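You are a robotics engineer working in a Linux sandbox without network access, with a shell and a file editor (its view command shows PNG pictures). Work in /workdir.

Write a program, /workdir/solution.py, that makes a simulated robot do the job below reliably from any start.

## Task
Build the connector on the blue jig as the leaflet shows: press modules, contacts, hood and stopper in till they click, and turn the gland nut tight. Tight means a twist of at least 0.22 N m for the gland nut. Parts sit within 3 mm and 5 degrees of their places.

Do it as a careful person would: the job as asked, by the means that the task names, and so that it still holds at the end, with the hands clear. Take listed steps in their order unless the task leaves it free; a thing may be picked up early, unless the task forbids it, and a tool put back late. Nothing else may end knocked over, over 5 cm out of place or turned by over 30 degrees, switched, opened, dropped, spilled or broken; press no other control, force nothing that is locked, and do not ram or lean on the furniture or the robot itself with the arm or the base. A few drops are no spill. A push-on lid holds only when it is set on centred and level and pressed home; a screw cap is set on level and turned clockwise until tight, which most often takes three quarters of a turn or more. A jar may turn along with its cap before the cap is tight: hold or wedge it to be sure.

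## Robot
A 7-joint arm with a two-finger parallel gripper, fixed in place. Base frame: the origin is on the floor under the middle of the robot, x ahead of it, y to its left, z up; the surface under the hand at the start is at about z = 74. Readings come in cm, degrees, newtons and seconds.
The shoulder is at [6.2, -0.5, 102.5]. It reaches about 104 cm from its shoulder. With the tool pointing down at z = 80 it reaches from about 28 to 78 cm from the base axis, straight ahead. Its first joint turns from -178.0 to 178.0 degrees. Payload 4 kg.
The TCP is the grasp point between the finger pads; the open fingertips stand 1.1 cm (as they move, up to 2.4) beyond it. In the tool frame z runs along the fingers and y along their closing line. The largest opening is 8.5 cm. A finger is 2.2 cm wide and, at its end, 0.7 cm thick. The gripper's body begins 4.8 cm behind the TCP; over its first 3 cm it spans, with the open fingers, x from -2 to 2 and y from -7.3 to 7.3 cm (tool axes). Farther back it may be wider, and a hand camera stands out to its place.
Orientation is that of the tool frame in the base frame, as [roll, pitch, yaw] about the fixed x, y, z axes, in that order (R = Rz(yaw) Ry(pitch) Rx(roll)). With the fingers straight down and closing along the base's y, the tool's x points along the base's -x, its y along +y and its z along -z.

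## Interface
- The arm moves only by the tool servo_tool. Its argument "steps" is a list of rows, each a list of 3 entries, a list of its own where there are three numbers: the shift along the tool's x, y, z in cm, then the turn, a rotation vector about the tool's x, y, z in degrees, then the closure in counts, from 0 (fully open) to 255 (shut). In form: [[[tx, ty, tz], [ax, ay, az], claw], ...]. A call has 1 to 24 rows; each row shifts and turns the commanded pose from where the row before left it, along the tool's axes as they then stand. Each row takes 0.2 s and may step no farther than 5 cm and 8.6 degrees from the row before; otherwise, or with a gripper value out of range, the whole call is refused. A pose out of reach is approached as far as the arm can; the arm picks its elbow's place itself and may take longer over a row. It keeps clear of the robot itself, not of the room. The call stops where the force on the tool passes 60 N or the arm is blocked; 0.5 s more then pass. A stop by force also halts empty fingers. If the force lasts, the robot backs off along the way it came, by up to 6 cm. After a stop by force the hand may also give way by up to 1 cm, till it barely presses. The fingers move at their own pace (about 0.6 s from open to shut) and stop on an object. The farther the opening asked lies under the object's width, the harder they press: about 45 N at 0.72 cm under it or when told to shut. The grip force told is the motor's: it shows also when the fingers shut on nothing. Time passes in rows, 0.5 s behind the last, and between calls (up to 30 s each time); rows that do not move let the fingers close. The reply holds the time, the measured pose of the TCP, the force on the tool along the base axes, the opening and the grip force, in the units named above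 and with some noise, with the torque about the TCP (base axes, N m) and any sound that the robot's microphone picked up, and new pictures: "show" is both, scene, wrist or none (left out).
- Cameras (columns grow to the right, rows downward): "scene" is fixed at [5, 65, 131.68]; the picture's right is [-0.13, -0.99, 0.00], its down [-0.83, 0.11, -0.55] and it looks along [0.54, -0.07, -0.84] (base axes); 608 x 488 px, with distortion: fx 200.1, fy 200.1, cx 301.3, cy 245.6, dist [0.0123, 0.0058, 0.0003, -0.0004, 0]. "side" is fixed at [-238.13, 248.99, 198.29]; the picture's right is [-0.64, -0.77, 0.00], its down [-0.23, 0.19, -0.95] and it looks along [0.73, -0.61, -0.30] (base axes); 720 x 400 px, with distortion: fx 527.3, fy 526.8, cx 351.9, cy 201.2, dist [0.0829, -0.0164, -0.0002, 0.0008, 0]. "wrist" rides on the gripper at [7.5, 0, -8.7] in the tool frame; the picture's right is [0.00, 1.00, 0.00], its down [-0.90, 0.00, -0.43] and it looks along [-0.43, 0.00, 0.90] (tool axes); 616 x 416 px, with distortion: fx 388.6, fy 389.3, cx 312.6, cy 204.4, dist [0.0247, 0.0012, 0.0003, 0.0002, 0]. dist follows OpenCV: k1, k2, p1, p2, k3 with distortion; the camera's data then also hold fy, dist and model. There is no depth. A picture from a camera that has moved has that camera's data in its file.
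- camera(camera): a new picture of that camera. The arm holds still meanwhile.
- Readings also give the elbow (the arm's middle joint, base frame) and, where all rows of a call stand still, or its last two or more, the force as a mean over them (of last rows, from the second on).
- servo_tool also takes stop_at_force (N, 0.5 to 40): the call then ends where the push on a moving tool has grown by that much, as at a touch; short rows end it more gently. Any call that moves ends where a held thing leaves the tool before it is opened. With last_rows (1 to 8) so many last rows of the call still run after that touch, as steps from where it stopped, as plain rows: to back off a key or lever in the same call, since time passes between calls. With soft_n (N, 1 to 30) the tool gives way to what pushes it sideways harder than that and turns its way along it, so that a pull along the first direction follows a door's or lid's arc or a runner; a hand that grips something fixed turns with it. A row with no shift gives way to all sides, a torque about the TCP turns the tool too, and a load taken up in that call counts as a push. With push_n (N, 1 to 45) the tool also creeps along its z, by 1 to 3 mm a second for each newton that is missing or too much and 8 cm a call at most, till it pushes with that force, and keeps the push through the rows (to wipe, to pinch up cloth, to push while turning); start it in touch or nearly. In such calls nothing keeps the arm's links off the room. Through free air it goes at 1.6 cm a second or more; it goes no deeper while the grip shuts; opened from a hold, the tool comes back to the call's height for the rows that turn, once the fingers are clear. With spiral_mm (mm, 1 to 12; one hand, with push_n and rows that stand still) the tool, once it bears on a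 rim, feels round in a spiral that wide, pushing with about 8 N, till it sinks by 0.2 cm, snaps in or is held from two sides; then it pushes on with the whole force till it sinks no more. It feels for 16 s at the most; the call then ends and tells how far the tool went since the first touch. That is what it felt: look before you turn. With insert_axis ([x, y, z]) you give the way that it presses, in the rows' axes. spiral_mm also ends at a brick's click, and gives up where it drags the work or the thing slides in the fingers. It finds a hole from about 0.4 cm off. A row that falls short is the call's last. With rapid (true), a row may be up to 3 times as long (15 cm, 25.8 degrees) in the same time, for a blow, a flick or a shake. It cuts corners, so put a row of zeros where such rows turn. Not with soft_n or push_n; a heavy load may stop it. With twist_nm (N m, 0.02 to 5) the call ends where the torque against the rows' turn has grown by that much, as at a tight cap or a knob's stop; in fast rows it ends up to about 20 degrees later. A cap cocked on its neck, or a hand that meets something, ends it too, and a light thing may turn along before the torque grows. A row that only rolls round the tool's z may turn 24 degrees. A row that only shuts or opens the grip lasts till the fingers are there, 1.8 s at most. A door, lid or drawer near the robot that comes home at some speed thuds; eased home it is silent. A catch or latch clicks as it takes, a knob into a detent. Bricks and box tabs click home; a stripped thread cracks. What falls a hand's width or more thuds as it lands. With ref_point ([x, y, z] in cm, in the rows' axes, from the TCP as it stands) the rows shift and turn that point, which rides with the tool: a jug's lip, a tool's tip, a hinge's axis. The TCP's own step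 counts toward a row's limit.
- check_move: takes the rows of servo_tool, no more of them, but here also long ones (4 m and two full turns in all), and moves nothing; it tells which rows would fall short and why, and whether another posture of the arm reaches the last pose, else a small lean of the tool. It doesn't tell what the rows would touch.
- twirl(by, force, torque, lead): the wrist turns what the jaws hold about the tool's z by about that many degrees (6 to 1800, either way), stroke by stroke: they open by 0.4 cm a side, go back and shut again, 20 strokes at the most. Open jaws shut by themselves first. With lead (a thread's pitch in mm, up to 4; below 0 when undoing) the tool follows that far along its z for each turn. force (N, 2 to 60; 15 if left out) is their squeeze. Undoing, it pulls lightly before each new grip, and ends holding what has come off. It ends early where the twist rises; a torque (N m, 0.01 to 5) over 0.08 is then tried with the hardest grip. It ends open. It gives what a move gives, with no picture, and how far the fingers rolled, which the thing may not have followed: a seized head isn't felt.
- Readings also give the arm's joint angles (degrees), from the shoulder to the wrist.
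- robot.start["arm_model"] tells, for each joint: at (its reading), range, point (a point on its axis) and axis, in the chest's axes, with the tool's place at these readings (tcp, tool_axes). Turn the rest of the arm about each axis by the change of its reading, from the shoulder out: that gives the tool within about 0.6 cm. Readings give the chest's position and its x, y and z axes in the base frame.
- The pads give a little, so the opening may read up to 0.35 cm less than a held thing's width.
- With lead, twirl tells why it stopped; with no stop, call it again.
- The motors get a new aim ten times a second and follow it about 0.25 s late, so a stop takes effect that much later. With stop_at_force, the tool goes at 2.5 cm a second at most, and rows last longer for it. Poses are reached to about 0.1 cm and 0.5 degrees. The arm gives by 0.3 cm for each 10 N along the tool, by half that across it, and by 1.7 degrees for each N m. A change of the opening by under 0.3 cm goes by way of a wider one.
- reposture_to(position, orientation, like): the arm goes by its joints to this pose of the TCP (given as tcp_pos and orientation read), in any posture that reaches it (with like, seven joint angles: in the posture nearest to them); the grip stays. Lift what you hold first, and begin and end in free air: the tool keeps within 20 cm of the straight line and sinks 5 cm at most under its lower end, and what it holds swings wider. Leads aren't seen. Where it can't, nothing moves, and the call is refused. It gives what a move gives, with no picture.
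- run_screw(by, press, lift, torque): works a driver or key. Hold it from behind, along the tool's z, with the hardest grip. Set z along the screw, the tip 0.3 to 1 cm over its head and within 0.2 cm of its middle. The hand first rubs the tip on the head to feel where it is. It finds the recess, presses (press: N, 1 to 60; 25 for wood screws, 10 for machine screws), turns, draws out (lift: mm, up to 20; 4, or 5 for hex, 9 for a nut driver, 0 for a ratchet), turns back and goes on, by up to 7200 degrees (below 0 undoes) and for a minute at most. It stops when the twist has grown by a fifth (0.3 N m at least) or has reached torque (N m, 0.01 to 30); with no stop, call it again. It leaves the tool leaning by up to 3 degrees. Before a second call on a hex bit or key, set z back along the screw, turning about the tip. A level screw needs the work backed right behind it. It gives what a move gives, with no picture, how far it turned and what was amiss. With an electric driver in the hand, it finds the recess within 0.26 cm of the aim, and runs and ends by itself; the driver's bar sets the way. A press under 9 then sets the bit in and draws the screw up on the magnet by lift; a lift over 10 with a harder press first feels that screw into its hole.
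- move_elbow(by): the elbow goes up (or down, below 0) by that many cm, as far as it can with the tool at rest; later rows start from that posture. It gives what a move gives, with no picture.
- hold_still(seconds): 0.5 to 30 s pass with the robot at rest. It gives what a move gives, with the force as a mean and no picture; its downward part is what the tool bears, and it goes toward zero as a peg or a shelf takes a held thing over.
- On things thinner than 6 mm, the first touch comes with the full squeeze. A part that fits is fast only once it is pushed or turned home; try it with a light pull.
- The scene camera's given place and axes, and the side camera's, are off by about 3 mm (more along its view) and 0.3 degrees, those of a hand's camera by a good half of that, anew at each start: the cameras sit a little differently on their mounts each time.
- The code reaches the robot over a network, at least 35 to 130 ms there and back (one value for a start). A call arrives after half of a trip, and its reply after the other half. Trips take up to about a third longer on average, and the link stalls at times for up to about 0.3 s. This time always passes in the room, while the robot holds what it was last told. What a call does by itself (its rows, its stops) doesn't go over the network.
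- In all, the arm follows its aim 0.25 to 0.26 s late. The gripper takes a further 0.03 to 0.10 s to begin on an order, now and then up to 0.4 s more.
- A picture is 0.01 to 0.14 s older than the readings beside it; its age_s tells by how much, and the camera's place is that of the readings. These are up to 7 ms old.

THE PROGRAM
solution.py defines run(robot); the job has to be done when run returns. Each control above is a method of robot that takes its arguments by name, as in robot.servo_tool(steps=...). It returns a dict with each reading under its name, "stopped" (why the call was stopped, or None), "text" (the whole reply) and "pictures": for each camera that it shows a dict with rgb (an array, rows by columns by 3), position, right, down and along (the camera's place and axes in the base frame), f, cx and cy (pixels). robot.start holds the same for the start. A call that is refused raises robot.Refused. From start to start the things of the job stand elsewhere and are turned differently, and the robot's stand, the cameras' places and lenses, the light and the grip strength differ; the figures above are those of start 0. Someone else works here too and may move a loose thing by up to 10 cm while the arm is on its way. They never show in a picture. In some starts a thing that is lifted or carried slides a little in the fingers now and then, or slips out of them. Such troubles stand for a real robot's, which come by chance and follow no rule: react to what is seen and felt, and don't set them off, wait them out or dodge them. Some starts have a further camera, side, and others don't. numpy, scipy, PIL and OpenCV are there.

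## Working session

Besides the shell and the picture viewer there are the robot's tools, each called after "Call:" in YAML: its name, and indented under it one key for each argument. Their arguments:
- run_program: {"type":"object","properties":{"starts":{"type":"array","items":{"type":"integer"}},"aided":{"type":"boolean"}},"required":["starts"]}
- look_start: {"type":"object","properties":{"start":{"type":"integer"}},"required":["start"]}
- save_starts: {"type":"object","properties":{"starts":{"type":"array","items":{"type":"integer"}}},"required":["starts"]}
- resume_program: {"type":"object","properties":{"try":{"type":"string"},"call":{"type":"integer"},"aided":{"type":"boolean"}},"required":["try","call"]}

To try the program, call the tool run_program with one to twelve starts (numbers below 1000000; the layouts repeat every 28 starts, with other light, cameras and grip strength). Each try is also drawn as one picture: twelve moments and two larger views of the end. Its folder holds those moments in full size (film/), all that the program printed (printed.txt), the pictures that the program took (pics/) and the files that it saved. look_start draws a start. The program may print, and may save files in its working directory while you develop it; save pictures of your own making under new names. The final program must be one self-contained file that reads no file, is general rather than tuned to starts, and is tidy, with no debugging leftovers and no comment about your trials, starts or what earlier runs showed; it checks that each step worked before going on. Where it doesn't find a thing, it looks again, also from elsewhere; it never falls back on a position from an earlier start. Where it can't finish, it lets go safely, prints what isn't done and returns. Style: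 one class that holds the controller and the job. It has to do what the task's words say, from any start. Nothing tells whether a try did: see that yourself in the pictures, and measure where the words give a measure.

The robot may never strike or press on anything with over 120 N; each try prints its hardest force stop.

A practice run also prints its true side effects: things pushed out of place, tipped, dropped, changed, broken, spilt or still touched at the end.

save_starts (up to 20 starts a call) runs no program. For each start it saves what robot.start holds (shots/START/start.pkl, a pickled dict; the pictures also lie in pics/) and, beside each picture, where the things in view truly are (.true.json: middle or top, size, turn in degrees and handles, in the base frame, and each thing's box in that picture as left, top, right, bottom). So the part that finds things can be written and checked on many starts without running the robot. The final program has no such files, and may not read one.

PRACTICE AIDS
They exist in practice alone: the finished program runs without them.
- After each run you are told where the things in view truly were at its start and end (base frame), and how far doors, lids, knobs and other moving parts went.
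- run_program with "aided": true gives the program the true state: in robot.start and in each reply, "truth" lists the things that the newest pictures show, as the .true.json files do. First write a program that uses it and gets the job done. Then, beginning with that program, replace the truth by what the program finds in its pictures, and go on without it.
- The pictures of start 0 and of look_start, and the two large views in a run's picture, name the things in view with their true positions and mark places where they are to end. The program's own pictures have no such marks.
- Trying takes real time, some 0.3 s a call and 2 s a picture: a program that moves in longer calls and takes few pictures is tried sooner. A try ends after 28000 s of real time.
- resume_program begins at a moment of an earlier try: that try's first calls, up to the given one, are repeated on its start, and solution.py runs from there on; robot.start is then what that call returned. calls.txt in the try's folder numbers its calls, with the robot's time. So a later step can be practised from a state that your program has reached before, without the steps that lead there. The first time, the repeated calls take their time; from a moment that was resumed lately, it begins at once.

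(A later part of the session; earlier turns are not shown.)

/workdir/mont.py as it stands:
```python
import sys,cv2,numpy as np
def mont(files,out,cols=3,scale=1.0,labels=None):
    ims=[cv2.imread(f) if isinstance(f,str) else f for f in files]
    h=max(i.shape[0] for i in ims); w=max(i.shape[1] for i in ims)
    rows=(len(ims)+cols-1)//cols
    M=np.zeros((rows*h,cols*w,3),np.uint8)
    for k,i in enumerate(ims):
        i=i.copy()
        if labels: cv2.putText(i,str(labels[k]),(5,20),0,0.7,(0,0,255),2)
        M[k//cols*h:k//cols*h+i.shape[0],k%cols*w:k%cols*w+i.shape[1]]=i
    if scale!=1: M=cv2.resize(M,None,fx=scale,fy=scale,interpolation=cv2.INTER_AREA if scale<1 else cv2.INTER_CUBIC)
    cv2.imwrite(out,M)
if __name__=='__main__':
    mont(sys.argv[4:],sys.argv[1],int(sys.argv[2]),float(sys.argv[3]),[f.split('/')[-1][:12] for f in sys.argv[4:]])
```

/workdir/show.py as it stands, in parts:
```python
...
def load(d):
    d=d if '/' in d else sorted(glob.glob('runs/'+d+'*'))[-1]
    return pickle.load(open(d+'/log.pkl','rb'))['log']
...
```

```bash
cd /workdir && cat build.sh tr.sh dev.py dev_a.py dev_id.py dev_p.py dev_d.py ed.py show.py
```

```text
#!/bin/bash
# build.sh [dev tail file]
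cd /workdir; cat src/p0_head.py src/p1_see.py src/p2_move.py $(ls src/p3_job.py 2>/dev/null) > lib.py; cat lib.py $1 > solution.py
#!/bin/bash
# tr.sh run_start pattern [n]
grep -v '^  #' runs/$1/trace.txt | grep -v ' pic ' | sed -n "/$2/,\$p" | cut -c1-${4:-165} | head -${3:-40}


import pickle,time,os,traceback
np.set_printoptions(legacy="1.25",suppress=True)
TN={'connector jig':'jig','connector housing':'housing','housing gasket':'gasket','rubber grommet':'grommet','orange module':'orange','white module':'white','blue module':'blue','green module':'green','connector hood':'hood','gland nut':'nut','gland stopper':'stopper','connector leaflet':'leaflet','connector parts block':'block','connector shell rest':'rest','power contact':'contact'}
class Wrap:
    def __init__(s,robot,d): s.r=robot; s.n=0; s.start=robot.start; s.Refused=robot.Refused; s.d=d; s.truth=[]
    def __getattr__(s,k):
        f=getattr(s.r,k)
        def g(**a):
            s.n+=1; r=f(**a)
            if 'truth' in r and r['truth']: s.truth=r['truth']
            if k!='camera':
                o={x:(np.round(y,2).tolist() if x=='insert_axis' else y) for x,y in a.items() if x not in('steps','like','position','orientation')}
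                s.d.note(f"  #{s.n} {k[:5]} {len(a.get('steps',[]))} {o or ''} p{r['tcp_pos']} f{r['force']} tq{r['wrist_torque'][2]} w{r['grip_width']} j3 {r['joint angles'][2]} j7 {r['joint angles'][6]} {(r['stopped'] or '').replace('the force on the tool changed by as much as was asked','TOUCH').split('; the commanded')[0]} {r.get('heard') or ''} {r.get('the tool went since the first touch','')}")
            return r
        return g
class Dev(ConnectorBuilder):
    def __init__(s,robot,ck=None):
        s.log=[]; s.out=open('trace.txt','w'); s.tag=''; w=Wrap(robot,s)
        if ck:
            s.__dict__.update(ck['state']); s.robot=w; w.n=ck['n']; s.take(robot.start)
        else: super().__init__(w)
    def note(s,t): s.out.write(t+'\n'); s.out.flush()
    def state(s): return {k:v for k,v in s.__dict__.items() if k not in('robot','log','out','reading')}
    def check(s,label):
        s.note(f'== CK {label} call {s.robot.n} t={s.reading["time"]} cpu={time.process_time():.0f}')
    def view_of(s,picture):
        import sys
        f=sys._getframe(2); tag=s.tag+' '+f.f_code.co_name+'<'+f.f_back.f_code.co_name
        s.log.append(dict(pic=picture,tool=s.tool,reading={k:v for k,v in s.reading.items() if k not in('pictures','truth')},tag=tag,state=pickle.dumps(plain(s.state())),truth=s.robot.truth))
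        s.note(f' pic {len(s.log)-1} {tag}')
        return super().view_of(picture)
    def err(s,name,pose,kind):
        c=carry(pose,np.array([0,0,top(KINDS[sort_of(name)])/2])); T=[t for t in s.robot.truth if TN.get(t['name'])==sort_of(name)]
        if not T or name=='leaflet': return str(c.round(2))
        t=min(T,key=lambda t:np.linalg.norm(c-t['centre'])); return f"{c.round(2)} err {(c-t['centre']).round(2)} yaw {wrap(heading(pose[:3,0])-t['yaw'],kind.period or 1e-9):.1f} tilt {np.degrees(np.arccos(min(1,pose[2,2]))):.1f}/{t['tilt']}"
    def fit(s,*a,**k):
        r=super().fit(*a,**k); s.last=f'm{r.match:.2f} s{r.share:.2f} {r.change.round(2)}'; return r
    def find(s,views,name,*a,**k):
        r=super().find(views,name,*a,**k); t=s.things.get(name)
        s.note(f" find {name} {r} "+(f"{t.score:.2f} {s.err(name,t.pose,t.kind)}" if r else '')); return r
    def track(s,name,*a,**k):
        r=super().track(name,*a,**k); t=s.things[name]; s.note(f" track {name} {r} {s.last} {s.err(name,t.pose,t.kind)}"); return r
    def check_hold(s,*a,**k):
        v=super().check_hold(*a,**k); h=s.held; d=inverse(h.taken)@h.grip; s.note(f" hold {s.last} moved {(h.grip-h.taken)[:3,3].round(2)} {turn_of(h.grip@inverse(h.taken))[1]:.1f} {s.err(h.name,s.tool@h.grip,h.kind)}"); return v
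    def plan(s,*a,**k):
        t=time.process_time(); p=super().plan(*a,**k); s.note(f" plan {p.name} {p.hold[:2]} yaw {p.yaw} lean {p.lean} roll {p.roll} slant {np.degrees(np.arccos(-(s.things[p.name].pose@p.approach)[2,2]-1e-9)):.0f} cost {p.cost:.2f} cpu {time.process_time()-t:.0f}"); return p
    def put_down(s):
        n=s.held.name; super().put_down(); t=s.things[n]; s.note(f" put down {n} {s.err(n,t.pose,t.kind)}")
    def calibrate(s):
        super().calibrate(); s.note(f" calib {s.last} mount {s.mount[:3,3].round(2)} {turn_of(inverse(CAMERA)@s.mount).round(2)} z {s.table_z:.2f} {s.err('jig',s.things['jig'].pose,KINDS['jig'])}")
    def insert(s,*a,**k):
        n=s.held.name; super().insert(*a,**k); s.note(f" inserted left {s.things[n].pose[2,3]-s.table_z-a[0][2]:.2f} clicked {s.clicked}")
    def lies_on(s,name,*a):
        r=super().lies_on(name,*a); t=s.things[name]; s.note(f" lies_on {r} {s.last} {s.err(name,t.pose,t.kind)}"); return r
    def back_off(s,put_down):
        import sys; s.note(f" TROUBLE {sys.exc_info()[1]}"); super().back_off(put_down)
    def do_step(s,sort,seat):
        s.tag=sort; s.check(sort); super().do_step(sort,seat)
    def press(s,*a,**k):
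        r=super().press(*a,**k); s.note(f' pressed left {r:.2f} clicked {s.clicked}'); return r
    def save(s): pickle.dump(dict(log=s.log,truth=[],start={k:v for k,v in s.robot.start.items() if k!='pictures'}),open('log.pkl','wb'))
def plain(x):
    if isinstance(x,tuple) and hasattr(x,'_fields'): return {'__nt':type(x).__name__,'v':[plain(y) for y in x]}
    if isinstance(x,SimpleNamespace): return {'__ns':plain(vars(x))}
    if isinstance(x,dict): return {k:plain(v) for k,v in x.items()}
    if isinstance(x,(list,tuple)): return type(x)(plain(y) for y in x)
    return x
def unplain(x):
    if isinstance(x,dict):
        if '__nt' in x: return globals()[x['__nt']](*[unplain(y) for y in x['v']])
        if '__ns' in x: return SimpleNamespace(**unplain(x['__ns']))
        return {k:unplain(v) for k,v in x.items()}
    if isinstance(x,(list,tuple)): return type(x)(unplain(y) for y in x)
    return x
def run(robot):
    d=Dev(robot)
    try:
        d.build(); d.check('end'); d.tag='end'; d.looks('jig')
    except Exception:
        traceback.print_exc(limit=-3)
    finally: d.save()
STARTS={(45.5, 14.9, -6.6, 91.8, 1.8, 73.4, 127.7): 3, (69.8, 22.9, -4.6, 88.0, 1.9, 69.1, 105.2): 23, (40.1, 18.8, -5.0, 93.8, 1.6, 67.4, 134.5): 8, (93.3, 22.7, -1.3, 85.7, 0.5, 71.5, 85.3): 5, (49.4, 29.0, -6.1, 80.0, 3.1, 71.1, 124.2): 17, (93.9, 24.4, -7.6, 86.5, 3.3, 69.3, 78.0): 26, (-34.7, 24.8, -64.3, 90.2, 22.6, 79.3, 148.2): 27, (4.0, 19.3, -34.1, 95.3, 11.5, 68.9, 139.2): 21, (46.6, 15.2, -0.6, 87.5, 0.1, 77.3, 132.7): 9, (-25.0, 26.8, -53.2, 89.7, 22.0, 74.5, 148.8): 2, (81.7, 25.5, -1.5, 84.8, 0.7, 69.7, 96.7): 11, (-16.0, 21.1, -48.6, 98.7, 17.0, 67.8, 142.8): 25, (-31.6, 25.9, -71.1, 83.2, 24.4, 88.0, 141.5): 13, (-33.3, 23.3, -65.3, 83.9, 21.1, 86.2, 148.4): 6, (-46.8, 40.2,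 -93.1, 85.7, 40.3, 95.3, 137.2): 14, (-8.3, 14.9, -44.7, 87.9, 10.5, 81.6, 143.0): 19, (-27.0, 21.9, -61.6, 83.3, 19.2, 86.0, 145.9): 29, (-36.3, 24.6, -63.9, 90.2, 22.4, 79.2, 150.2): 24, (19.0, 21.2, -20.3, 74.1, 7.2, 85.9, 141.5): 7, (17.9, 26.7, -22.3, 67.6, 9.8, 87.5, 141.5): 0, (128.4, -50.5, 75.2, 93.7, 49.1, 99.0, 129.3): 22, (2.4, 15.8, -32.6, 85.0, 8.5, 81.7, 144.7): 20, (22.0, 27.0, -16.3, 75.4, 7.5, 78.6, 142.0): 10, (85.2, 22.5, -3.1, 88.8, 1.3, 68.7, 91.4): 18, (-20.9, 23.3, -63.7, 83.8, 20.8, 85.7, 137.6): 15, (2.3, 15.6, -32.1, 84.6, 8.3, 82.2, 145.4): 12, (45.4, 14.6, -2.9, 82.7, 0.7, 82.7, 131.7): 16, (35.9, 15.2, -8.0, 82.4, 2.1, 82.5, 136.0): 4, (80.6, 19.1, 0.3, 89.9, -0.1, 70.9, 99.7): 1, (91.4, 8.6, -1.0, 89.4, 0.1, 82.0, 87.6): 28}
def start_no(robot): return min(STARTS.items(),key=lambda kv:np.abs(np.subtract(kv[0],robot.start['joint angles'])).sum())[1]
PLAN={0:([0],{'housing':[('tilt',70,0,0)]}),
 1:([0],{'housing':[('tilt',-70,0,0)]}),
 8:([0,2],{'housing':[('hover',0,3,7)],'orange':[('tilt',0,50,0)]}),
 12:([0,2],{'orange':[('tilt',55,0,0)]}),
 14:([0,2],{'orange':[('hover',1,2.5,7)]}),
 16:([0,2,6],{'contact':[('tilt',0,30,0)]}),
 17:([0,2,6],{'contact':[('here',)]}),
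 19:([0,2,6],{'contact':[('hover',0,2,6)]}),
 20:([0,2,6],{'contact':[('hover',2,7,8)]}),
 21:([0,2,6],{'orange':[('hover',0,0,5.7)],'contact':[('hover',0,0,4.7)]}),
 6:([0,1,2,3],{}),
 13:([0,1,2,3],{}),
}
class Drop(Dev):
    def steps(s,order):
        S=super().steps(order); return [S[k] for k in s.subset]
    def drop(s,mode,seat):
        s.note(f' INJECT {mode}')
        if mode[0]=='hover':
            st=s.plan_setting(s.held,seat); s.travel(s.things['jig'].pose@shift(*mode[1:])@inverse(s.things['jig'].pose)@s.seated(seat,st.yaw))
        if mode[0]=='tilt':
            base=s.free_place()
            for yaw in (0,45,-45,90,-90,135,-135,180):
                p=base@turn(z=yaw)@turn(*mode[1:]); p=shift(z=0.8-s.height(p))@p
                if s.solve(p) is not None and s.clearance([shift(z=3)@p],s.held.hold.width+3,load=s.held)>2.5: break
            else: s.note(' no tilt pose'); p=shift(z=6)@base
            s.travel(p)
        s.open_to(min(8.5,s.held.hold.width+2.5)); s.send([s.tool]*3); s.reading['grip_width']=0.0
        raise Trouble('injected drop')
    def bring(s,seat):
        q=s.inject.get(sort_of(s.held.name),[])
        if q:
            m=q.pop(0)
            if m: s.drop(m,seat)
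        return super().bring(seat)
def run(robot):
    d=Drop(robot); d.subset,d.inject=PLAN[start_no(robot)]; print(d.subset,d.inject)
    try:
        d.build(); d.check('end'); d.tag='end'; d.looks('jig')
    except Exception:
        traceback.print_exc(limit=-3)
    finally: d.save()
def sub(f,a,b,n=1):
    s=open(f).read(); assert a in s,(f,a); open(f,'w').write(s.replace(a,b) if n==0 else s.replace(a,b,n))
def swap(f,a,b,new):
    s=open(f).read(); i=s.index(a); j=s.index(b,i+1) if b else len(s); open(f,'w').write(s[:i]+new+s[j:])
H,S,M,J=['src/'+x for x in ('p0_head.py','p1_see.py','p2_move.py','p3_job.py')]
import sys,glob,pickle,cv2,os,types
import numpy as np
exec(open('/workdir/lib.py').read()); exec(open('/workdir/dev.py').read())
from mont import mont
def load(d):
    d=d if '/' in d else sorted(glob.glob('runs/'+d+'*'))[-1]
    return pickle.load(open(d+'/log.pkl','rb'))['log']
def old(b):
    if not hasattr(b,'astray'): b.astray=set(); b.fitted=[]; b.misses=[]; b.turns=0
    b.kinds={**KINDS,'jig':b.kinds['jig']}
    for n,t in b.things.items():
        if n!='jig': t.kind=KINDS[sort_of(n)]
    if b.held and not hasattr(b.held,'lean'): b.held.lean=0
def at(L,i,after=False):
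    """builder in the state of picture i (after: things as at the next picture)"""
    b=ConnectorBuilder.__new__(ConnectorBuilder); b.__dict__.update(unplain(pickle.loads(L[i]['state']))); b.reading=L[i]['reading']; old(b); b.tool=L[i]['tool']
    return b,b.view_of(L[i]['pic'])
def draw(b,view,S=1,things=None):
    im=cv2.resize(view.picture['rgb'][...,::-1],None,fx=S,fy=S,interpolation=cv2.INTER_CUBIC)
    T=[(t.kind,t.pose,view.free) for t in b.things.values()] if things is None else things
    if b.held and things is None: T.append((b.held.kind,view.tool@b.held.grip,view.past_fingers))
    for k,p,m in T:
        P=b.contour(view,k,p); ok=b.in_sight(view,P[0]+.06*P[2],[(q,x.solids) for x,q,_ in T],m)
        for q in b.project(view,P[0][ok]): cv2.circle(im,(int(round((q[0]+.5)*S-.5)),int(round((q[1]+.5)*S-.5))),1,(255,0,255),-1)
    return im
if __name__=='__main__':
    L=load(sys.argv[1]); f=sys.argv[2:]; raw='raw' in f
    sel=[i for i,l in enumerate(L) if any((x.isdigit() and int(x)==i) or (not x.isdigit() and x in l['tag']) for x in f)]
    n=len(sel); cols=1 if n==1 else 2 if n<=4 else 3; S=2.4 if n==1 else 1.5 if n<=4 else 1
    mont([draw(*at(L,i),S,[] if raw else None) for i in sel],'tmp/a.png',cols,1,[f"{i} {L[i]['tag']}" for i in sel])
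```

```bash
cd /workdir && ./tr.sh 029_start8 INJECT 40 150; echo; ./tr.sh 029_start21 INJECT 22 150; echo; ./tr.sh 029_start20 INJECT 16 150; echo;  ./tr.sh 029_start19 INJECT 16 150
```

```text
 INJECT ('hover', 0, 3, 7)
 TROUBLE injected drop
== CK housing call 46 t=151.2 cpu=73
 track jig True m0.82 s0.83 [-0.01 -0.04  0.    0.    0.    0.01] [45.47 24.63 75.39] err [-0.03 -0.07 -0.01] yaw 0.6 tilt 0.0/0
 lies_on False m0.12 s0.69 [-0.05  0.01  0.1   0.11  0.03 -0.08] [47.16 22.19 77.29] err [-0.04 -0.11 -0.01] yaw -0.7 tilt 0.1/0
 find housing True 0.92 [47.19 22.27 77.29] err [-0.01 -0.03 -0.01] yaw -0.1 tilt 0.0/0
 find housing True 0.93 [47.22 22.25 77.29] err [ 0.02 -0.05 -0.01] yaw -0.2 tilt 0.0/0
 plan housing (5.4, 0.6) yaw 180 lean 0 roll 0 slant 0 cost 0.44 cpu 0
 track housing True m0.87 s0.63 [0.03 0.01 0.   0.   0.   0.02] [47.25 22.26 77.29] err [ 0.05 -0.04 -0.01] yaw -0.1 tilt 0.0/0
 hold m0.95 s0.36 [ 0.03  0.   -0.17  0.   -0.24  0.  ] moved [ 0.02  0.   -0.17] -0.2 [45.46 24.67 81.4 ] err [-0.04 -0.03  0.3 ] yaw -0.3 tilt 0.2/0
 track jig False m0.47 s0.51 [-0.05  0.03  0.    0.    0.   -0.01] [45.47 24.63 75.39] err [-0.03 -0.07 -0.01] yaw 0.6 tilt 0.0/0
 track jig False m0.38 s0.37 [-0.01  0.11  0.    0.    0.    1.29] [45.47 24.63 75.39] err [-0.03 -0.07 -0.01] yaw 0.6 tilt 0.0/0
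 find jig True 1.00 [45.44 24.68 75.39] err [-0.06 -0.02 -0.01] yaw 0.6 tilt 0.0/0
 hold m0.96 s0.36 [ 0.02  0.   -0.16  0.   -0.21  0.  ] moved [ 0.02  0.   -0.16] -0.2 [45.49 24.64 81.21] err [-0.01 -0.06  0.31] yaw -0.3 tilt 0.4/0
 track jig False m0.45 s0.51 [-0.04 -0.05  0.    0.    0.   -0.11] [45.44 24.68 75.39] err [-0.06 -0.02 -0.01] yaw 0.6 tilt 0.0/0
 track jig False m0.38 s0.35 [0.01 0.11 0.   0.   0.   1.44] [45.44 24.68 75.39] err [-0.06 -0.02 -0.01] yaw 0.6 tilt 0.0/0
 find jig True 1.00 [45.46 24.68 75.39] err [-0.04 -0.02 -0.01] yaw 0.7 tilt 0.0/0
 hold m0.95 s0.37 [ 0.02 -0.   -0.16  0.   -0.22  0.  ] moved [ 0.01 -0.   -0.16] -0.2 [45.4  24.59 81.21] err [ 0.   -0.01  0.21] yaw 0.0 tilt 0.4/0
 track jig False m0.48 s0.51 [-0.05 -0.05  0.    0.    0.   -0.27] [45.46 24.68 75.39] err [-0.04 -0.02 -0.01] yaw 0.7 tilt 0.0/0
 track jig False m0.38 s0.36 [-0.01  0.11  0.    0.    0.    1.42] [45.46 24.68 75.39] err [-0.04 -0.02 -0.01] yaw 0.7 tilt 0.0/0
 find jig True 1.00 [45.42 24.64 75.39] err [-0.08 -0.06 -0.01] yaw 0.6 tilt 0.0/0
 TROUBLE the assembly cannot be measured
 TROUBLE no place to put the housing down
== CK housing call 110 t=329.9 cpu=151
 hold m0.95 s0.37 [ 0.01  0.   -0.16  0.   -0.24  0.  ] moved [ 0.01  0.   -0.16] -0.2 [45.31 24.53 81.26] err [0.01 0.03 0.26] yaw -0.1 tilt 0.4/0
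 track jig False m0.46 s0.51 [-0.03  0.01  0.    0.    0.   -0.13] [45.42 24.64 75.39] err [-0.08 -0.06 -0.01] yaw 0.6 tilt 0.0/0
 track jig False m0.38 s0.37 [0.04 0.14 0.   0.   0.   1.48] [45.42 24.64 75.39] err [-0.08 -0.06 -0.01] yaw 0.6 tilt 0.0/0
 find jig True 1.00 [45.46 24.65 75.39] err [-0.04 -0.05 -0.01] yaw 0.6 tilt 0.0/0
 hold m0.92 s0.39 [ 0.01 -0.    0.28  0.   -0.31  0.  ] moved [ 0.   -0.    0.28] -0.3 [45.41 24.74 80.6 ] err [0.01 0.04 0.3 ] yaw 0.0 tilt 0.1/0
 track jig False m0.46 s0.51 [-0.03 -0.01  0.    0.    0.    0.  ] [45.46 24.65 75.39] err [-0.04 -0.05 -0.01] yaw 0.6 tilt 0.0/0
 track jig False m0.39 s0.34 [-0.03  0.13  0.    0.    0.    1.38] [45.46 24.65 75.39] err [-0.04 -0.05 -0.01] yaw 0.6 tilt 0.0/0
 find jig True 1.00 [45.46 24.66 75.39] err [-0.04 -0.04 -0.01] yaw 0.6 tilt 0.0/0
 hold m0.95 s0.39 [ 0.   -0.    0.29  0.   -0.34  0.  ] moved [-0.   -0.    0.29] -0.3 [45.43 24.68 81.19] err [-0.07 -0.02  0.29] yaw -0.2 tilt 0.4/0
 track jig False m0.48 s0.42 [0.   0.04 0.   0.   0.   0.43] [45.46 24.66 75.39] err [-0.04 -0.04 -0.01] yaw 0.6 tilt 0.0/0
 track jig False m0.45 s0.51 [-0.02 -0.04  0.    0.    0.   -0.04] [45.46 24.66 75.39] err [-0.04 -0.04 -0.01] yaw 0.6 tilt 0.0/0
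 find jig True 1.00 [45.47 24.66 75.39] err [-0.03 -0.04 -0.01] yaw 0.5 tilt 0.0/0
 TROUBLE the assembly cannot be measured
== CK housing call 144 t=389.8 cpu=157
 hold m0.88 s0.39 [-0.   -0.    0.32  0.   -0.33  0.  ] moved [-0.01 -0.    0.32] -0.3 [45.44 24.74 81.1 ] err [0.04 0.04 0.2 ] yaw -0.3 tilt 0.5/0
 track jig False m0.44 s0.43 [-0.01 -0.02  0.    0.    0.    0.31] [45.47 24.66 75.39] err [-0.03 -0.04 -0.01] yaw 0.5 tilt 0.0/0

 INJECT ('hover', 0, 0, 5.7)
 TROUBLE injected drop
== CK orange call 67 t=183.0 cpu=75
 track jig True m0.84 s0.76 [-0.03 -0.18  0.    0.    0.   -0.2 ] [42.59  8.64 75.37] err [-0.01  0.04 -0.03] yaw -0.0 tilt 0.0/0
 lies_on False m0.39 s0.84 [ 0.02  0.17  0.14 -0.38 -0.16  0.04] [47.35  8.75 81.47] err [-0.55  0.85  0.67] yaw -17.5 tilt 0.4/49
 find orange False 
 find orange True 0.53 [47.99  7.91 80.94] err [0.09 0.01 0.14] yaw -1.8 tilt 133.9/49
 find orange False 
 find orange False 
 find orange False 
 find orange True 0.54 [47.24  7.5  80.99] err [-0.66 -0.4   0.19] yaw 49.1 tilt 90.0/49
 find orange False 
 find orange False 
 find orange False 
 find orange False 
 find orange False 
 TROUBLE the orange is not to be found
== CK orange call 117 t=385.6 cpu=182
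 find orange True 0.52 [48.    7.9  80.81] err [0.1  0.   0.01] yaw -1.5 tilt 131.5/49
 find orange False 
 find orange False 
 find orange False 

 INJECT ('hover', 2, 7, 8)
 TROUBLE injected drop
== CK contact call 86 t=198.9 cpu=72
 find contact 6 False 
 find contact 6 False 
 find contact 6 False 
 find contact 6 False 
 find contact 6 False 
 find contact 6 False 
 find contact 6 False 
 find contact 6 False 
 find contact 6 False 
 TROUBLE the contact 6 is not to be found
== CK contact call 123 t=339.4 cpu=169
 find contact 6 False 
 find contact 6 False 

 INJECT ('hover', 0, 2, 6)
 TROUBLE injected drop
== CK contact call 86 t=204.3 cpu=72
 track jig True m0.75 s0.84 [ 0.01 -0.03  0.    0.    0.   -0.07] [39.31  7.27 75.4 ] err [ 0.01 -0.03  0.  ] yaw -0.5 tilt 0.0/0
 lies_on False m0.31 s0.67 [ 0.01  0.02 -0.04 -0.12  0.04  0.  ] [43.21  4.7  82.8 ] err [-1.49 -0.6   1.7 ] yaw 0.0 tilt 0.1/90
 find contact 6 False 
 find contact 6 True 0.53 [44.75  5.31 81.26] err [0.05 0.01 0.16] yaw 0.0 tilt 83.2/90
 find contact 6 False 
 find contact 6 False 
 find contact 6 False 
 find contact 6 True 0.43 [44.27  4.98 80.  ] err [-0.43 -0.32 -1.1 ] yaw -0.0 tilt 0.0/90
 find contact 6 False 
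 find contact 6 False 
 find contact 6 False 
 find contact 6 False 
 find contact 6 False 
```

```bash
cd /workdir && grep ' pic ' runs/029_start8/trace.txt | sed -n 12,34p | tr '\n' ';'; echo; grep ' pic ' runs/029_start21/trace.txt | sed -n 18,40p | tr '\n' ';'; echo;  grep ' pic ' runs/029_start20/trace.txt | sed -n 22,42p | tr '\n' ';'; echo;  grep ' pic ' runs/029_start19/trace.txt | sed -n 22,42p | tr '\n' ';'; echo;  grep ' pic ' runs/029_start14/trace.txt | sed -n 18,42p | tr '\n' ';'
```

```text
 pic 11 housing look_at<looks; pic 12 housing look_at<looks; pic 13 housing hover<pick; pic 14 housing look_at<has_landed; pic 15 housing look_at<look_round; pic 16 housing look_at<look_round; pic 17 housing look_at<look_round; pic 18 housing look_at<look_round; pic 19 housing look_at<look_round; pic 20 housing look_at<look_round; pic 21 housing hover<pick; pic 22 housing check_hold<check_hold; pic 23 housing measure_assembly<bring; pic 24 housing measure_assembly<bring; pic 25 housing look_at<looks; pic 26 housing look_at<looks; pic 27 housing check_hold<check_hold; pic 28 housing measure_assembly<bring; pic 29 housing measure_assembly<bring; pic 30 housing look_at<looks; pic 31 housing look_at<looks; pic 32 housing check_hold<check_hold; pic 33 housing measure_assembly<bring;
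 pic 17 orange look_at<has_landed; pic 18 orange look_at<look_round; pic 19 orange look_at<look_round; pic 20 orange look_at<look_round; pic 21 orange overlook<sweep; pic 22 orange overlook<sweep; pic 23 orange overlook<sweep; pic 24 orange overlook<sweep; pic 25 orange overlook<sweep; pic 26 orange look_at<look_round; pic 27 orange look_at<look_round; pic 28 orange look_at<look_round; pic 29 orange look_at<searches; pic 30 orange look_at<searches; pic 31 orange look_at<searches; pic 32 orange look_at<look_round; pic 33 orange look_at<look_round; pic 34 orange look_at<look_round; pic 35 orange look_at<searches; pic 36 orange look_at<searches; pic 37 orange look_at<searches; pic 38 orange look_at<searches; pic 39 orange overlook<sweep;
 pic 21 contact hover<pick; pic 22 contact look_at<look_round; pic 23 contact look_at<look_round; pic 24 contact look_at<look_round; pic 25 contact overlook<sweep; pic 26 contact overlook<sweep; pic 27 contact overlook<sweep; pic 28 contact overlook<sweep; pic 29 contact overlook<sweep; pic 30 contact look_at<searches; pic 31 contact look_at<searches; pic 32 contact look_at<searches; pic 33 contact look_at<searches; pic 34 contact look_at<searches; pic 35 contact look_at<searches; pic 36 contact look_at<searches; pic 37 contact overlook<sweep; pic 38 contact overlook<sweep; pic 39 contact overlook<sweep; pic 40 contact overlook<sweep; pic 41 contact overlook<sweep;
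 pic 21 contact look_at<has_landed; pic 22 contact look_at<look_round; pic 23 contact look_at<look_round; pic 24 contact look_at<look_round; pic 25 contact overlook<sweep; pic 26 contact overlook<sweep; pic 27 contact overlook<sweep; pic 28 contact overlook<sweep; pic 29 contact overlook<sweep; pic 30 contact look_at<look_round; pic 31 contact look_at<look_round; pic 32 contact look_at<look_round; pic 33 contact look_at<searches; pic 34 contact look_at<searches; pic 35 contact look_at<searches; pic 36 contact look_at<look_round; pic 37 contact look_at<look_round; pic 38 contact look_at<look_round; pic 39 contact look_at<searches; pic 40 contact look_at<searches; pic 41 contact look_at<searches;
 pic 17 orange look_at<has_landed; pic 18 orange look_at<look_round; pic 19 orange look_at<look_round; pic 20 orange look_at<look_round; pic 21 orange look_at<look_round; pic 22 orange look_at<look_round; pic 23 orange look_at<look_round; pic 24 orange overlook<sweep; pic 25 orange overlook<sweep; pic 26 orange overlook<sweep; pic 27 orange overlook<sweep; pic 28 orange overlook<sweep; pic 29 orange look_at<searches; pic 30 orange look_at<searches; pic 31 orange look_at<searches; pic 32 orange look_at<look_round; pic 33 orange look_at<look_round; pic 34 orange look_at<look_round; pic 35 orange hover<pick; pic 36 orange check_hold<check_hold; pic 37 orange look_at<look_round; pic 38 orange look_at<look_round; pic 39 orange look_at<look_round; pic 40 orange look_at<look_round; pic 41 orange look_at<look_round;
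```

```bash
cd /workdir && python show.py runs/029_start8 14 22 23 24
```

```text
(no output)
```

View /workdir/tmp/a.png

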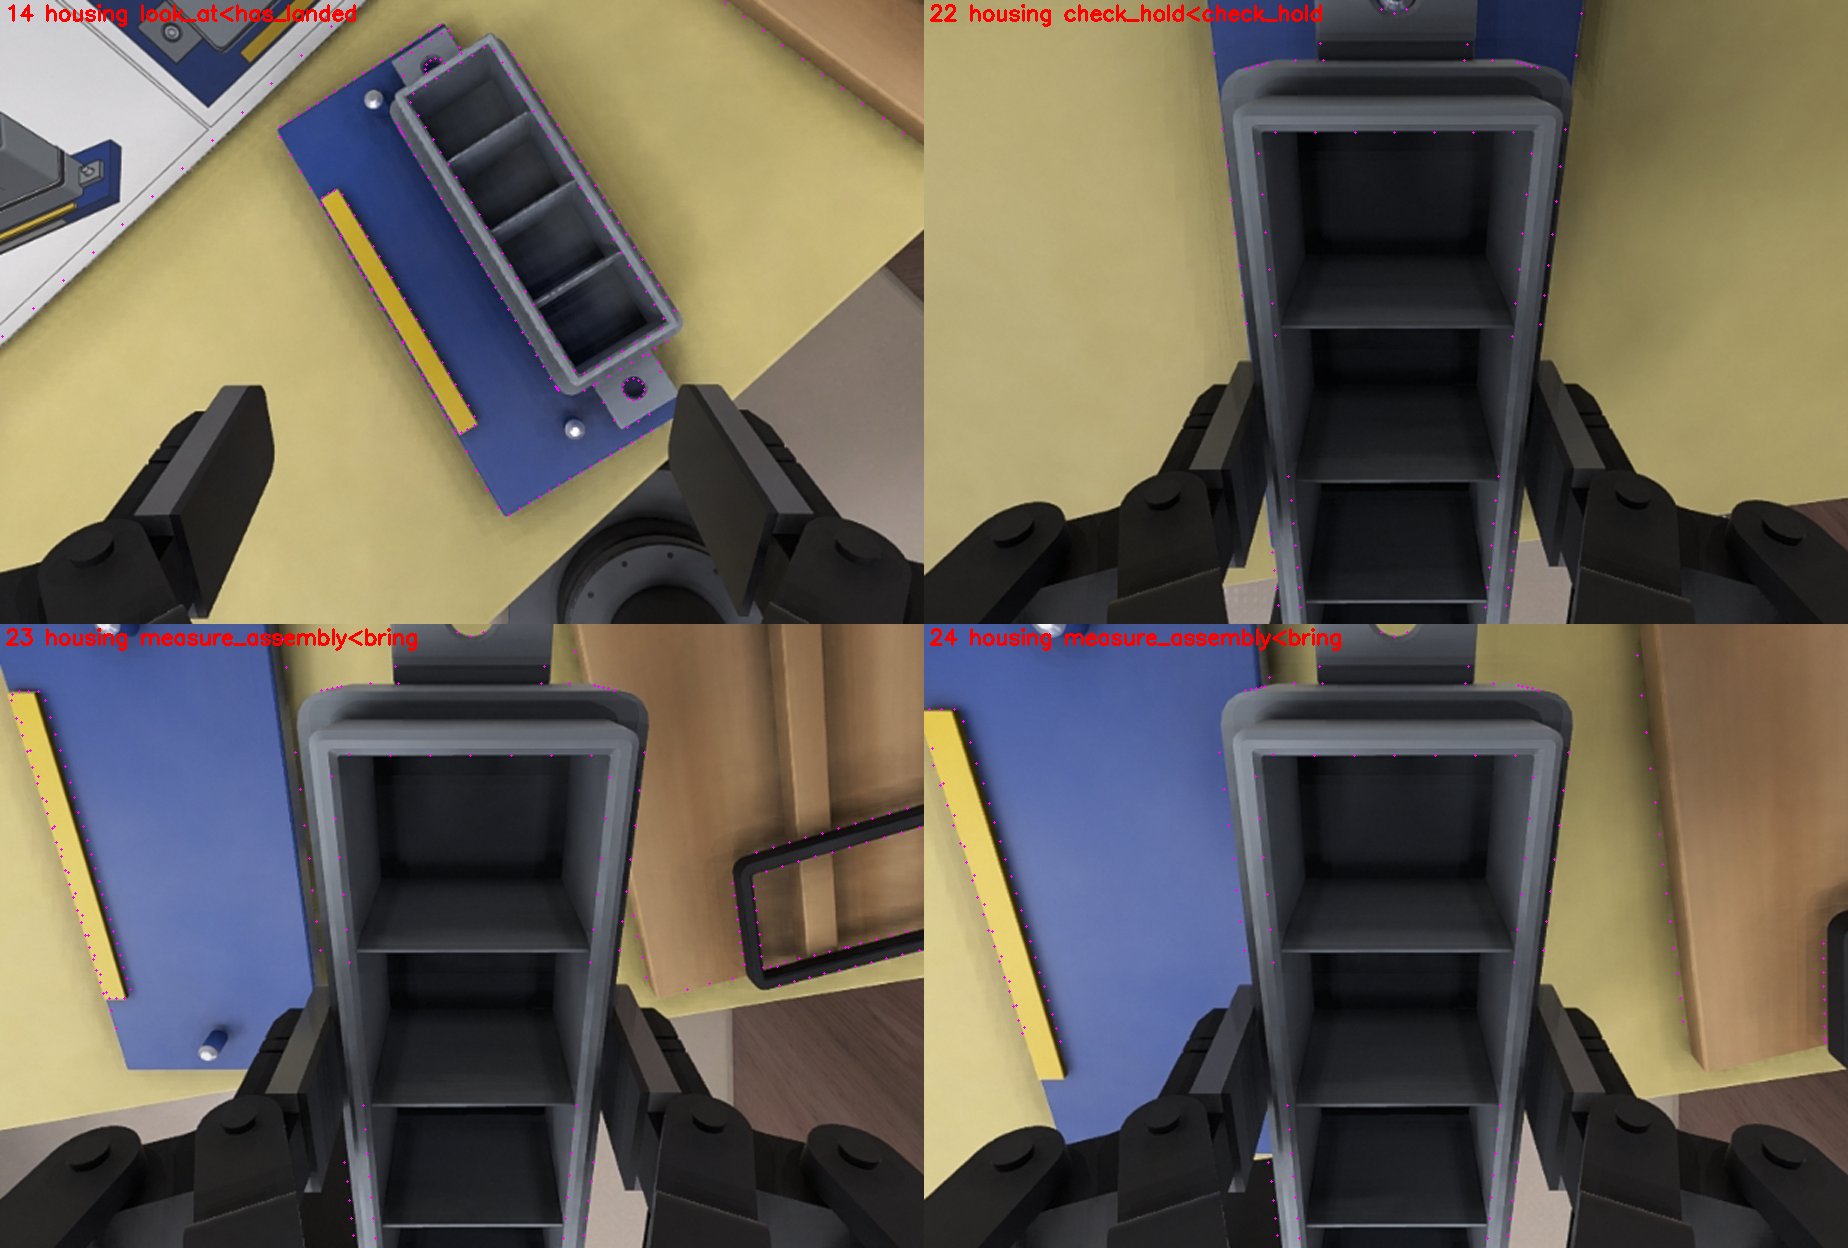

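```bash
cd /workdir && python - <<'E'
from show import *
ims=[];lab=[]
for r,I in (('029_start21',(18,19,20)),('029_start20',(22,23,24)),('029_start19',(22,23,24)),('029_start14',(18,19,20))):
    L=load('runs/'+r)
    for i in I: ims.append(L[i]['pic']['rgb'][...,::-1].copy()); lab.append(f'{r} {i}')
mont(ims,'tmp/a.png',3,1,lab)
E
```

```text
(no output)
```

View /workdir/tmp/a.png

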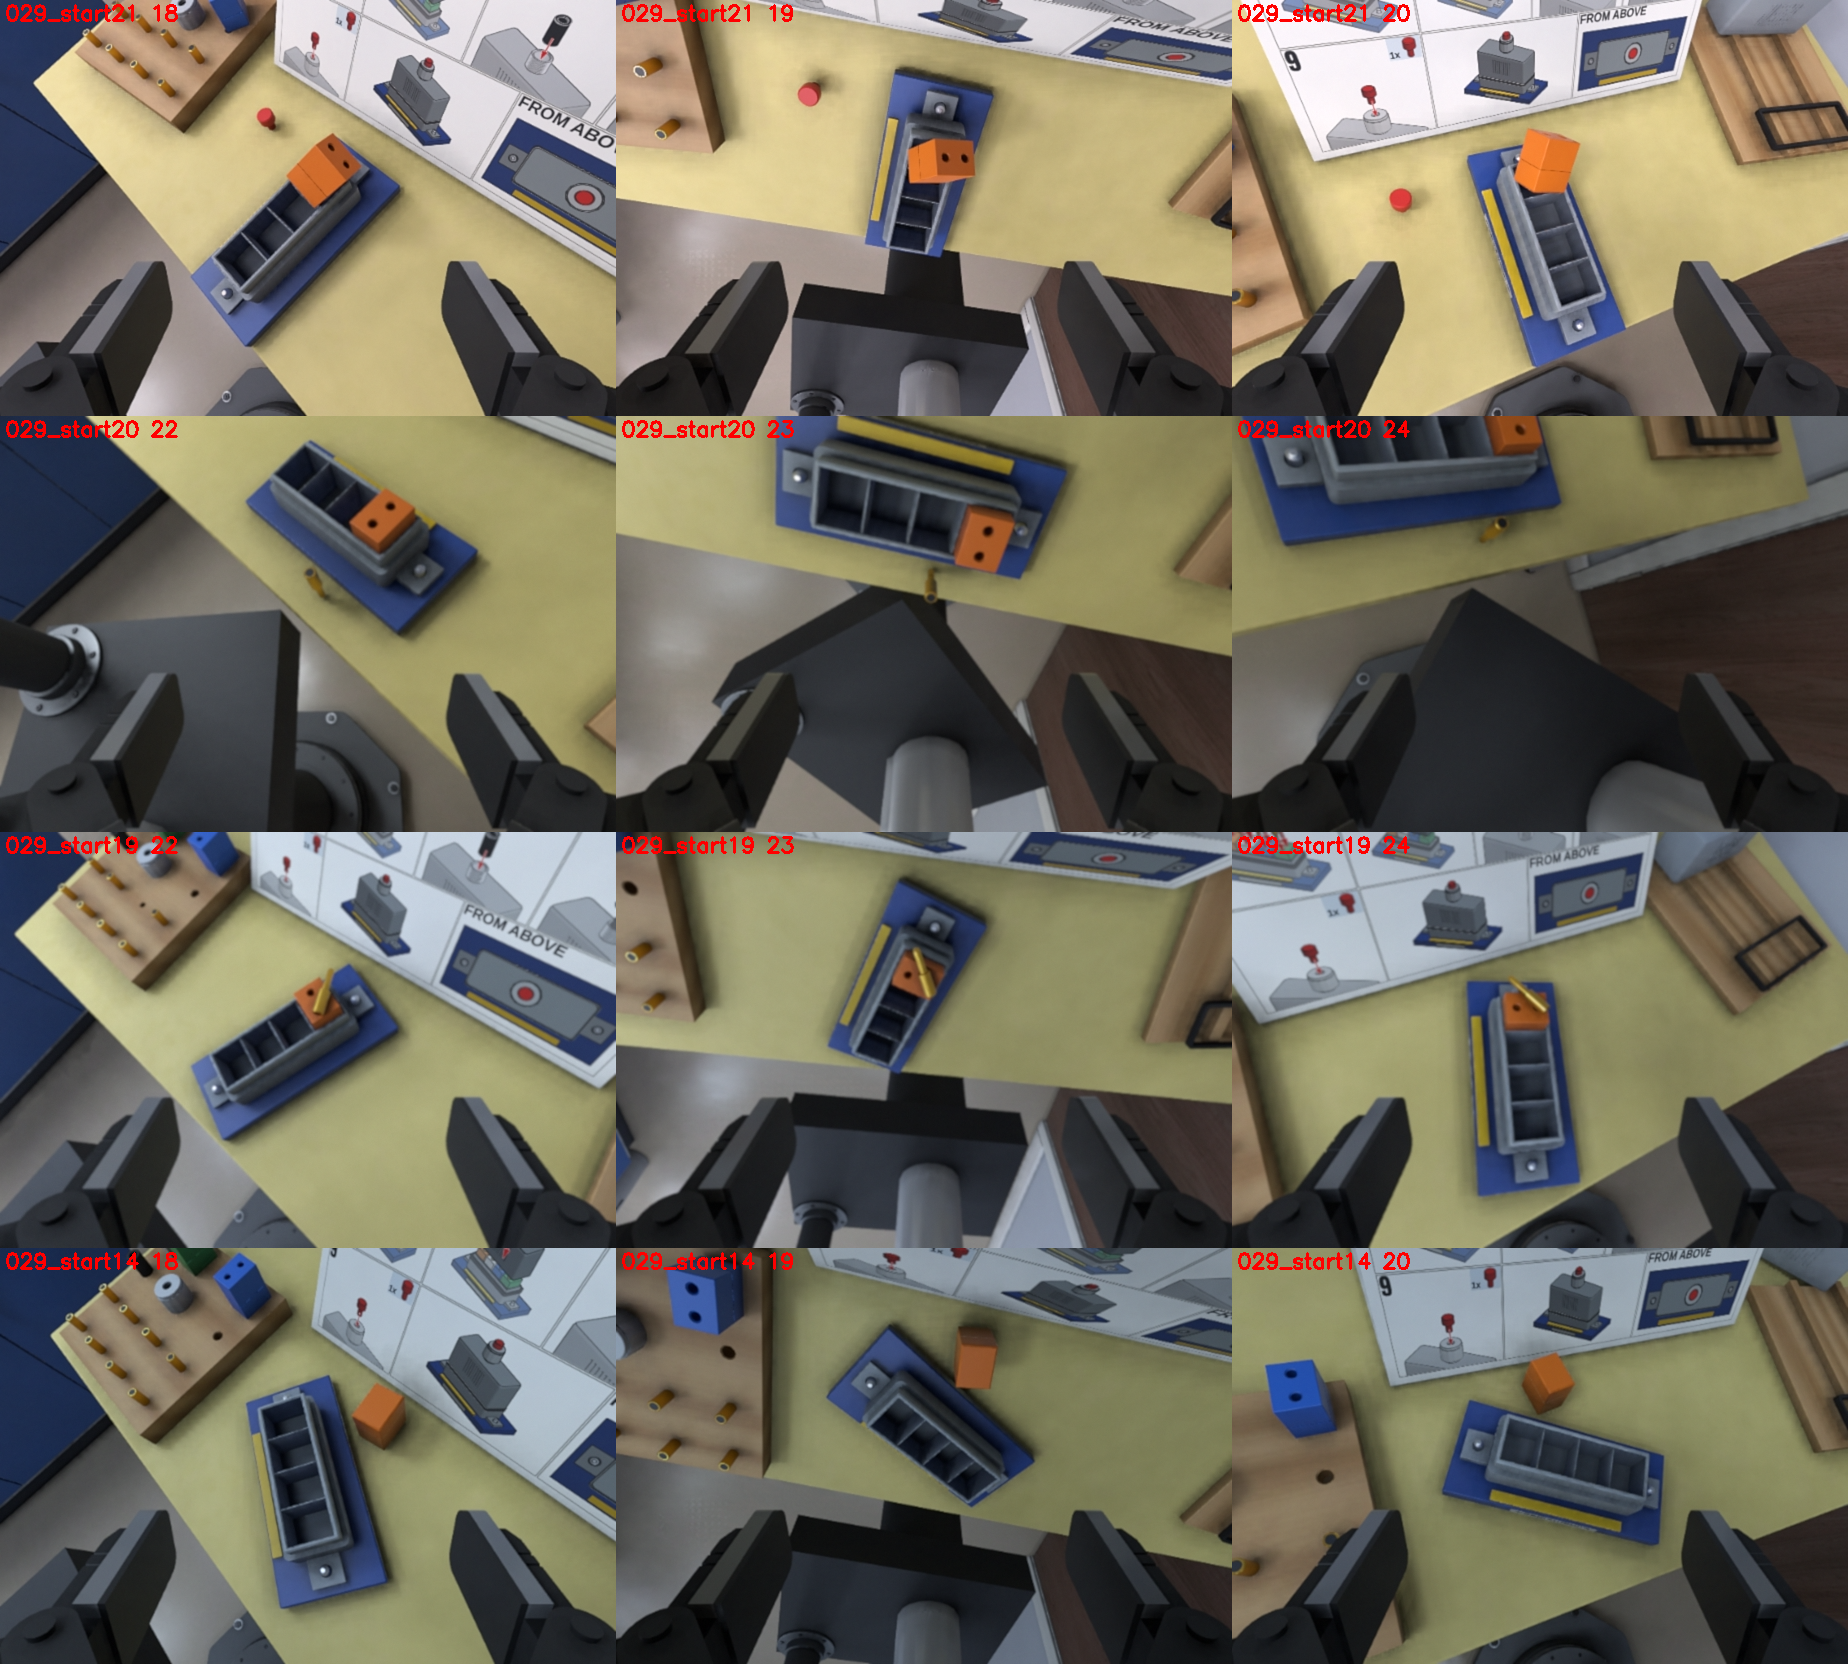

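```bash
cd /workdir && for f in runs/*/trace.txt; do if grep -q 'left the tool' $f; then echo "$f"; grep -n -B0 'left the tool\|== CK' $f | grep -B1 'left the tool' | grep -v '^--' | cut -c1-170; fi; done; ls runs | wc -l; ls -d runs/02[3-9]* | tr '\n' ' '
```

```text
runs/026_start4/trace.txt
105:  #72 servo 3  p[44.85, 17.85, 81.53] f[0.0, 0.7, -0.1] tq-0.03 w0.0 j3 18.6 j7 -20.8 stopped in row 3: the held thing left the tool  
106: TROUBLE stopped on the way up: stopped in row 3: the held thing left the tool; the commanded pose is now the measured one
runs/027_start3/trace.txt
52:  #33 servo 20  p[44.77, 32.46, 89.36] f[-0.4, 0.1, -4.2] tq-0.02 w0.0 j3 -18.9 j7 32.2 stopped in row 19: the held thing left the tool thud 
53: TROUBLE stopped on the way: stopped in row 19: the held thing left the tool; the commanded pose is now the measured one
runs/027_start8/trace.txt
61:  #41 servo 3  p[66.56, 7.66, 84.24] f[0.3, 0.2, 0.0] tq-0.01 w0.0 j3 7.1 j7 -41.6 stopped in row 3: the held thing left the tool  
62: TROUBLE stopped on the way up: stopped in row 3: the held thing left the tool; the commanded pose is now the measured one
89:  #63 servo 6  p[39.39, 33.72, 90.09] f[-0.2, 0.2, 0.3] tq-0.01 w0.01 j3 -9.4 j7 -17.3 stopped in row 6: the held thing left the tool  
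90: TROUBLE stopped on the way: stopped in row 6: the held thing left the tool; the commanded pose is now the measured one
runs/028_start17/trace.txt
53:  #34 servo 24  p[64.54, 10.07, 82.78] f[0.3, 0.2, 2.3] tq-0.02 w0.0 j3 13.4 j7 -43.6 stopped in row 3: the held thing left the tool  
54: TROUBLE stopped on the way: stopped in row 3: the held thing left the tool; the commanded pose is now the measured one
runs/028_start21/trace.txt
353:  #251 servo 19  p[38.1, 9.46, 90.33] f[-0.9, -0.5, 0.7] tq0.01 w0.0 j3 -18.5 j7 65.2 stopped in row 19: the held thing left the tool thud 
354: TROUBLE stopped on the way: stopped in row 19: the held thing left the tool; the commanded pose is now the measured one
runs/028_start3/trace.txt
132:  #88 servo 23  p[26.23, 71.84, 85.25] f[0.1, 0.5, -0.5] tq0.0 w0.0 j3 -5.3 j7 -38.5 stopped in row 1: the held thing left the tool  
133: TROUBLE stopped on the way: stopped in row 1: the held thing left the tool; the commanded pose is now the measured one
runs/029_start16/trace.txt
117:  #80 servo 22  p[7.39, 43.49, 79.72] f[0.3, 0.6, 0.3] tq-0.03 w0.01 j3 44.8 j7 -36.5 stopped in row 22: the held thing left the tool thud 
118: TROUBLE stopped on the way: stopped in row 22: the held thing left the tool; the commanded pose is now the measured one
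85
runs/023_start0 runs/024_start0 runs/025_start0 runs/025_start9 runs/026_start0 runs/026_start1 runs/026_start4 runs/026_start7 runs/027_start1 runs/027_start10 runs/027_start11 runs/027_start12 runs/027_start3 runs/027_start4 runs/027_start5 runs/027_start6 runs/027_start7 runs/027_start8 runs/028_start14 runs/028_start16 runs/028_start17 runs/028_start19 runs/028_start2 runs/028_start20 runs/028_start21 runs/028_start23 runs/028_start24 runs/028_start27 runs/028_start3 runs/028_start8 runs/029_start0 runs/029_start1 runs/029_start12 runs/029_start13 runs/029_start14 runs/029_start16 runs/029_start17 runs/029_start19 runs/029_start20 runs/029_start21 runs/029_start6 runs/029_start8 
```

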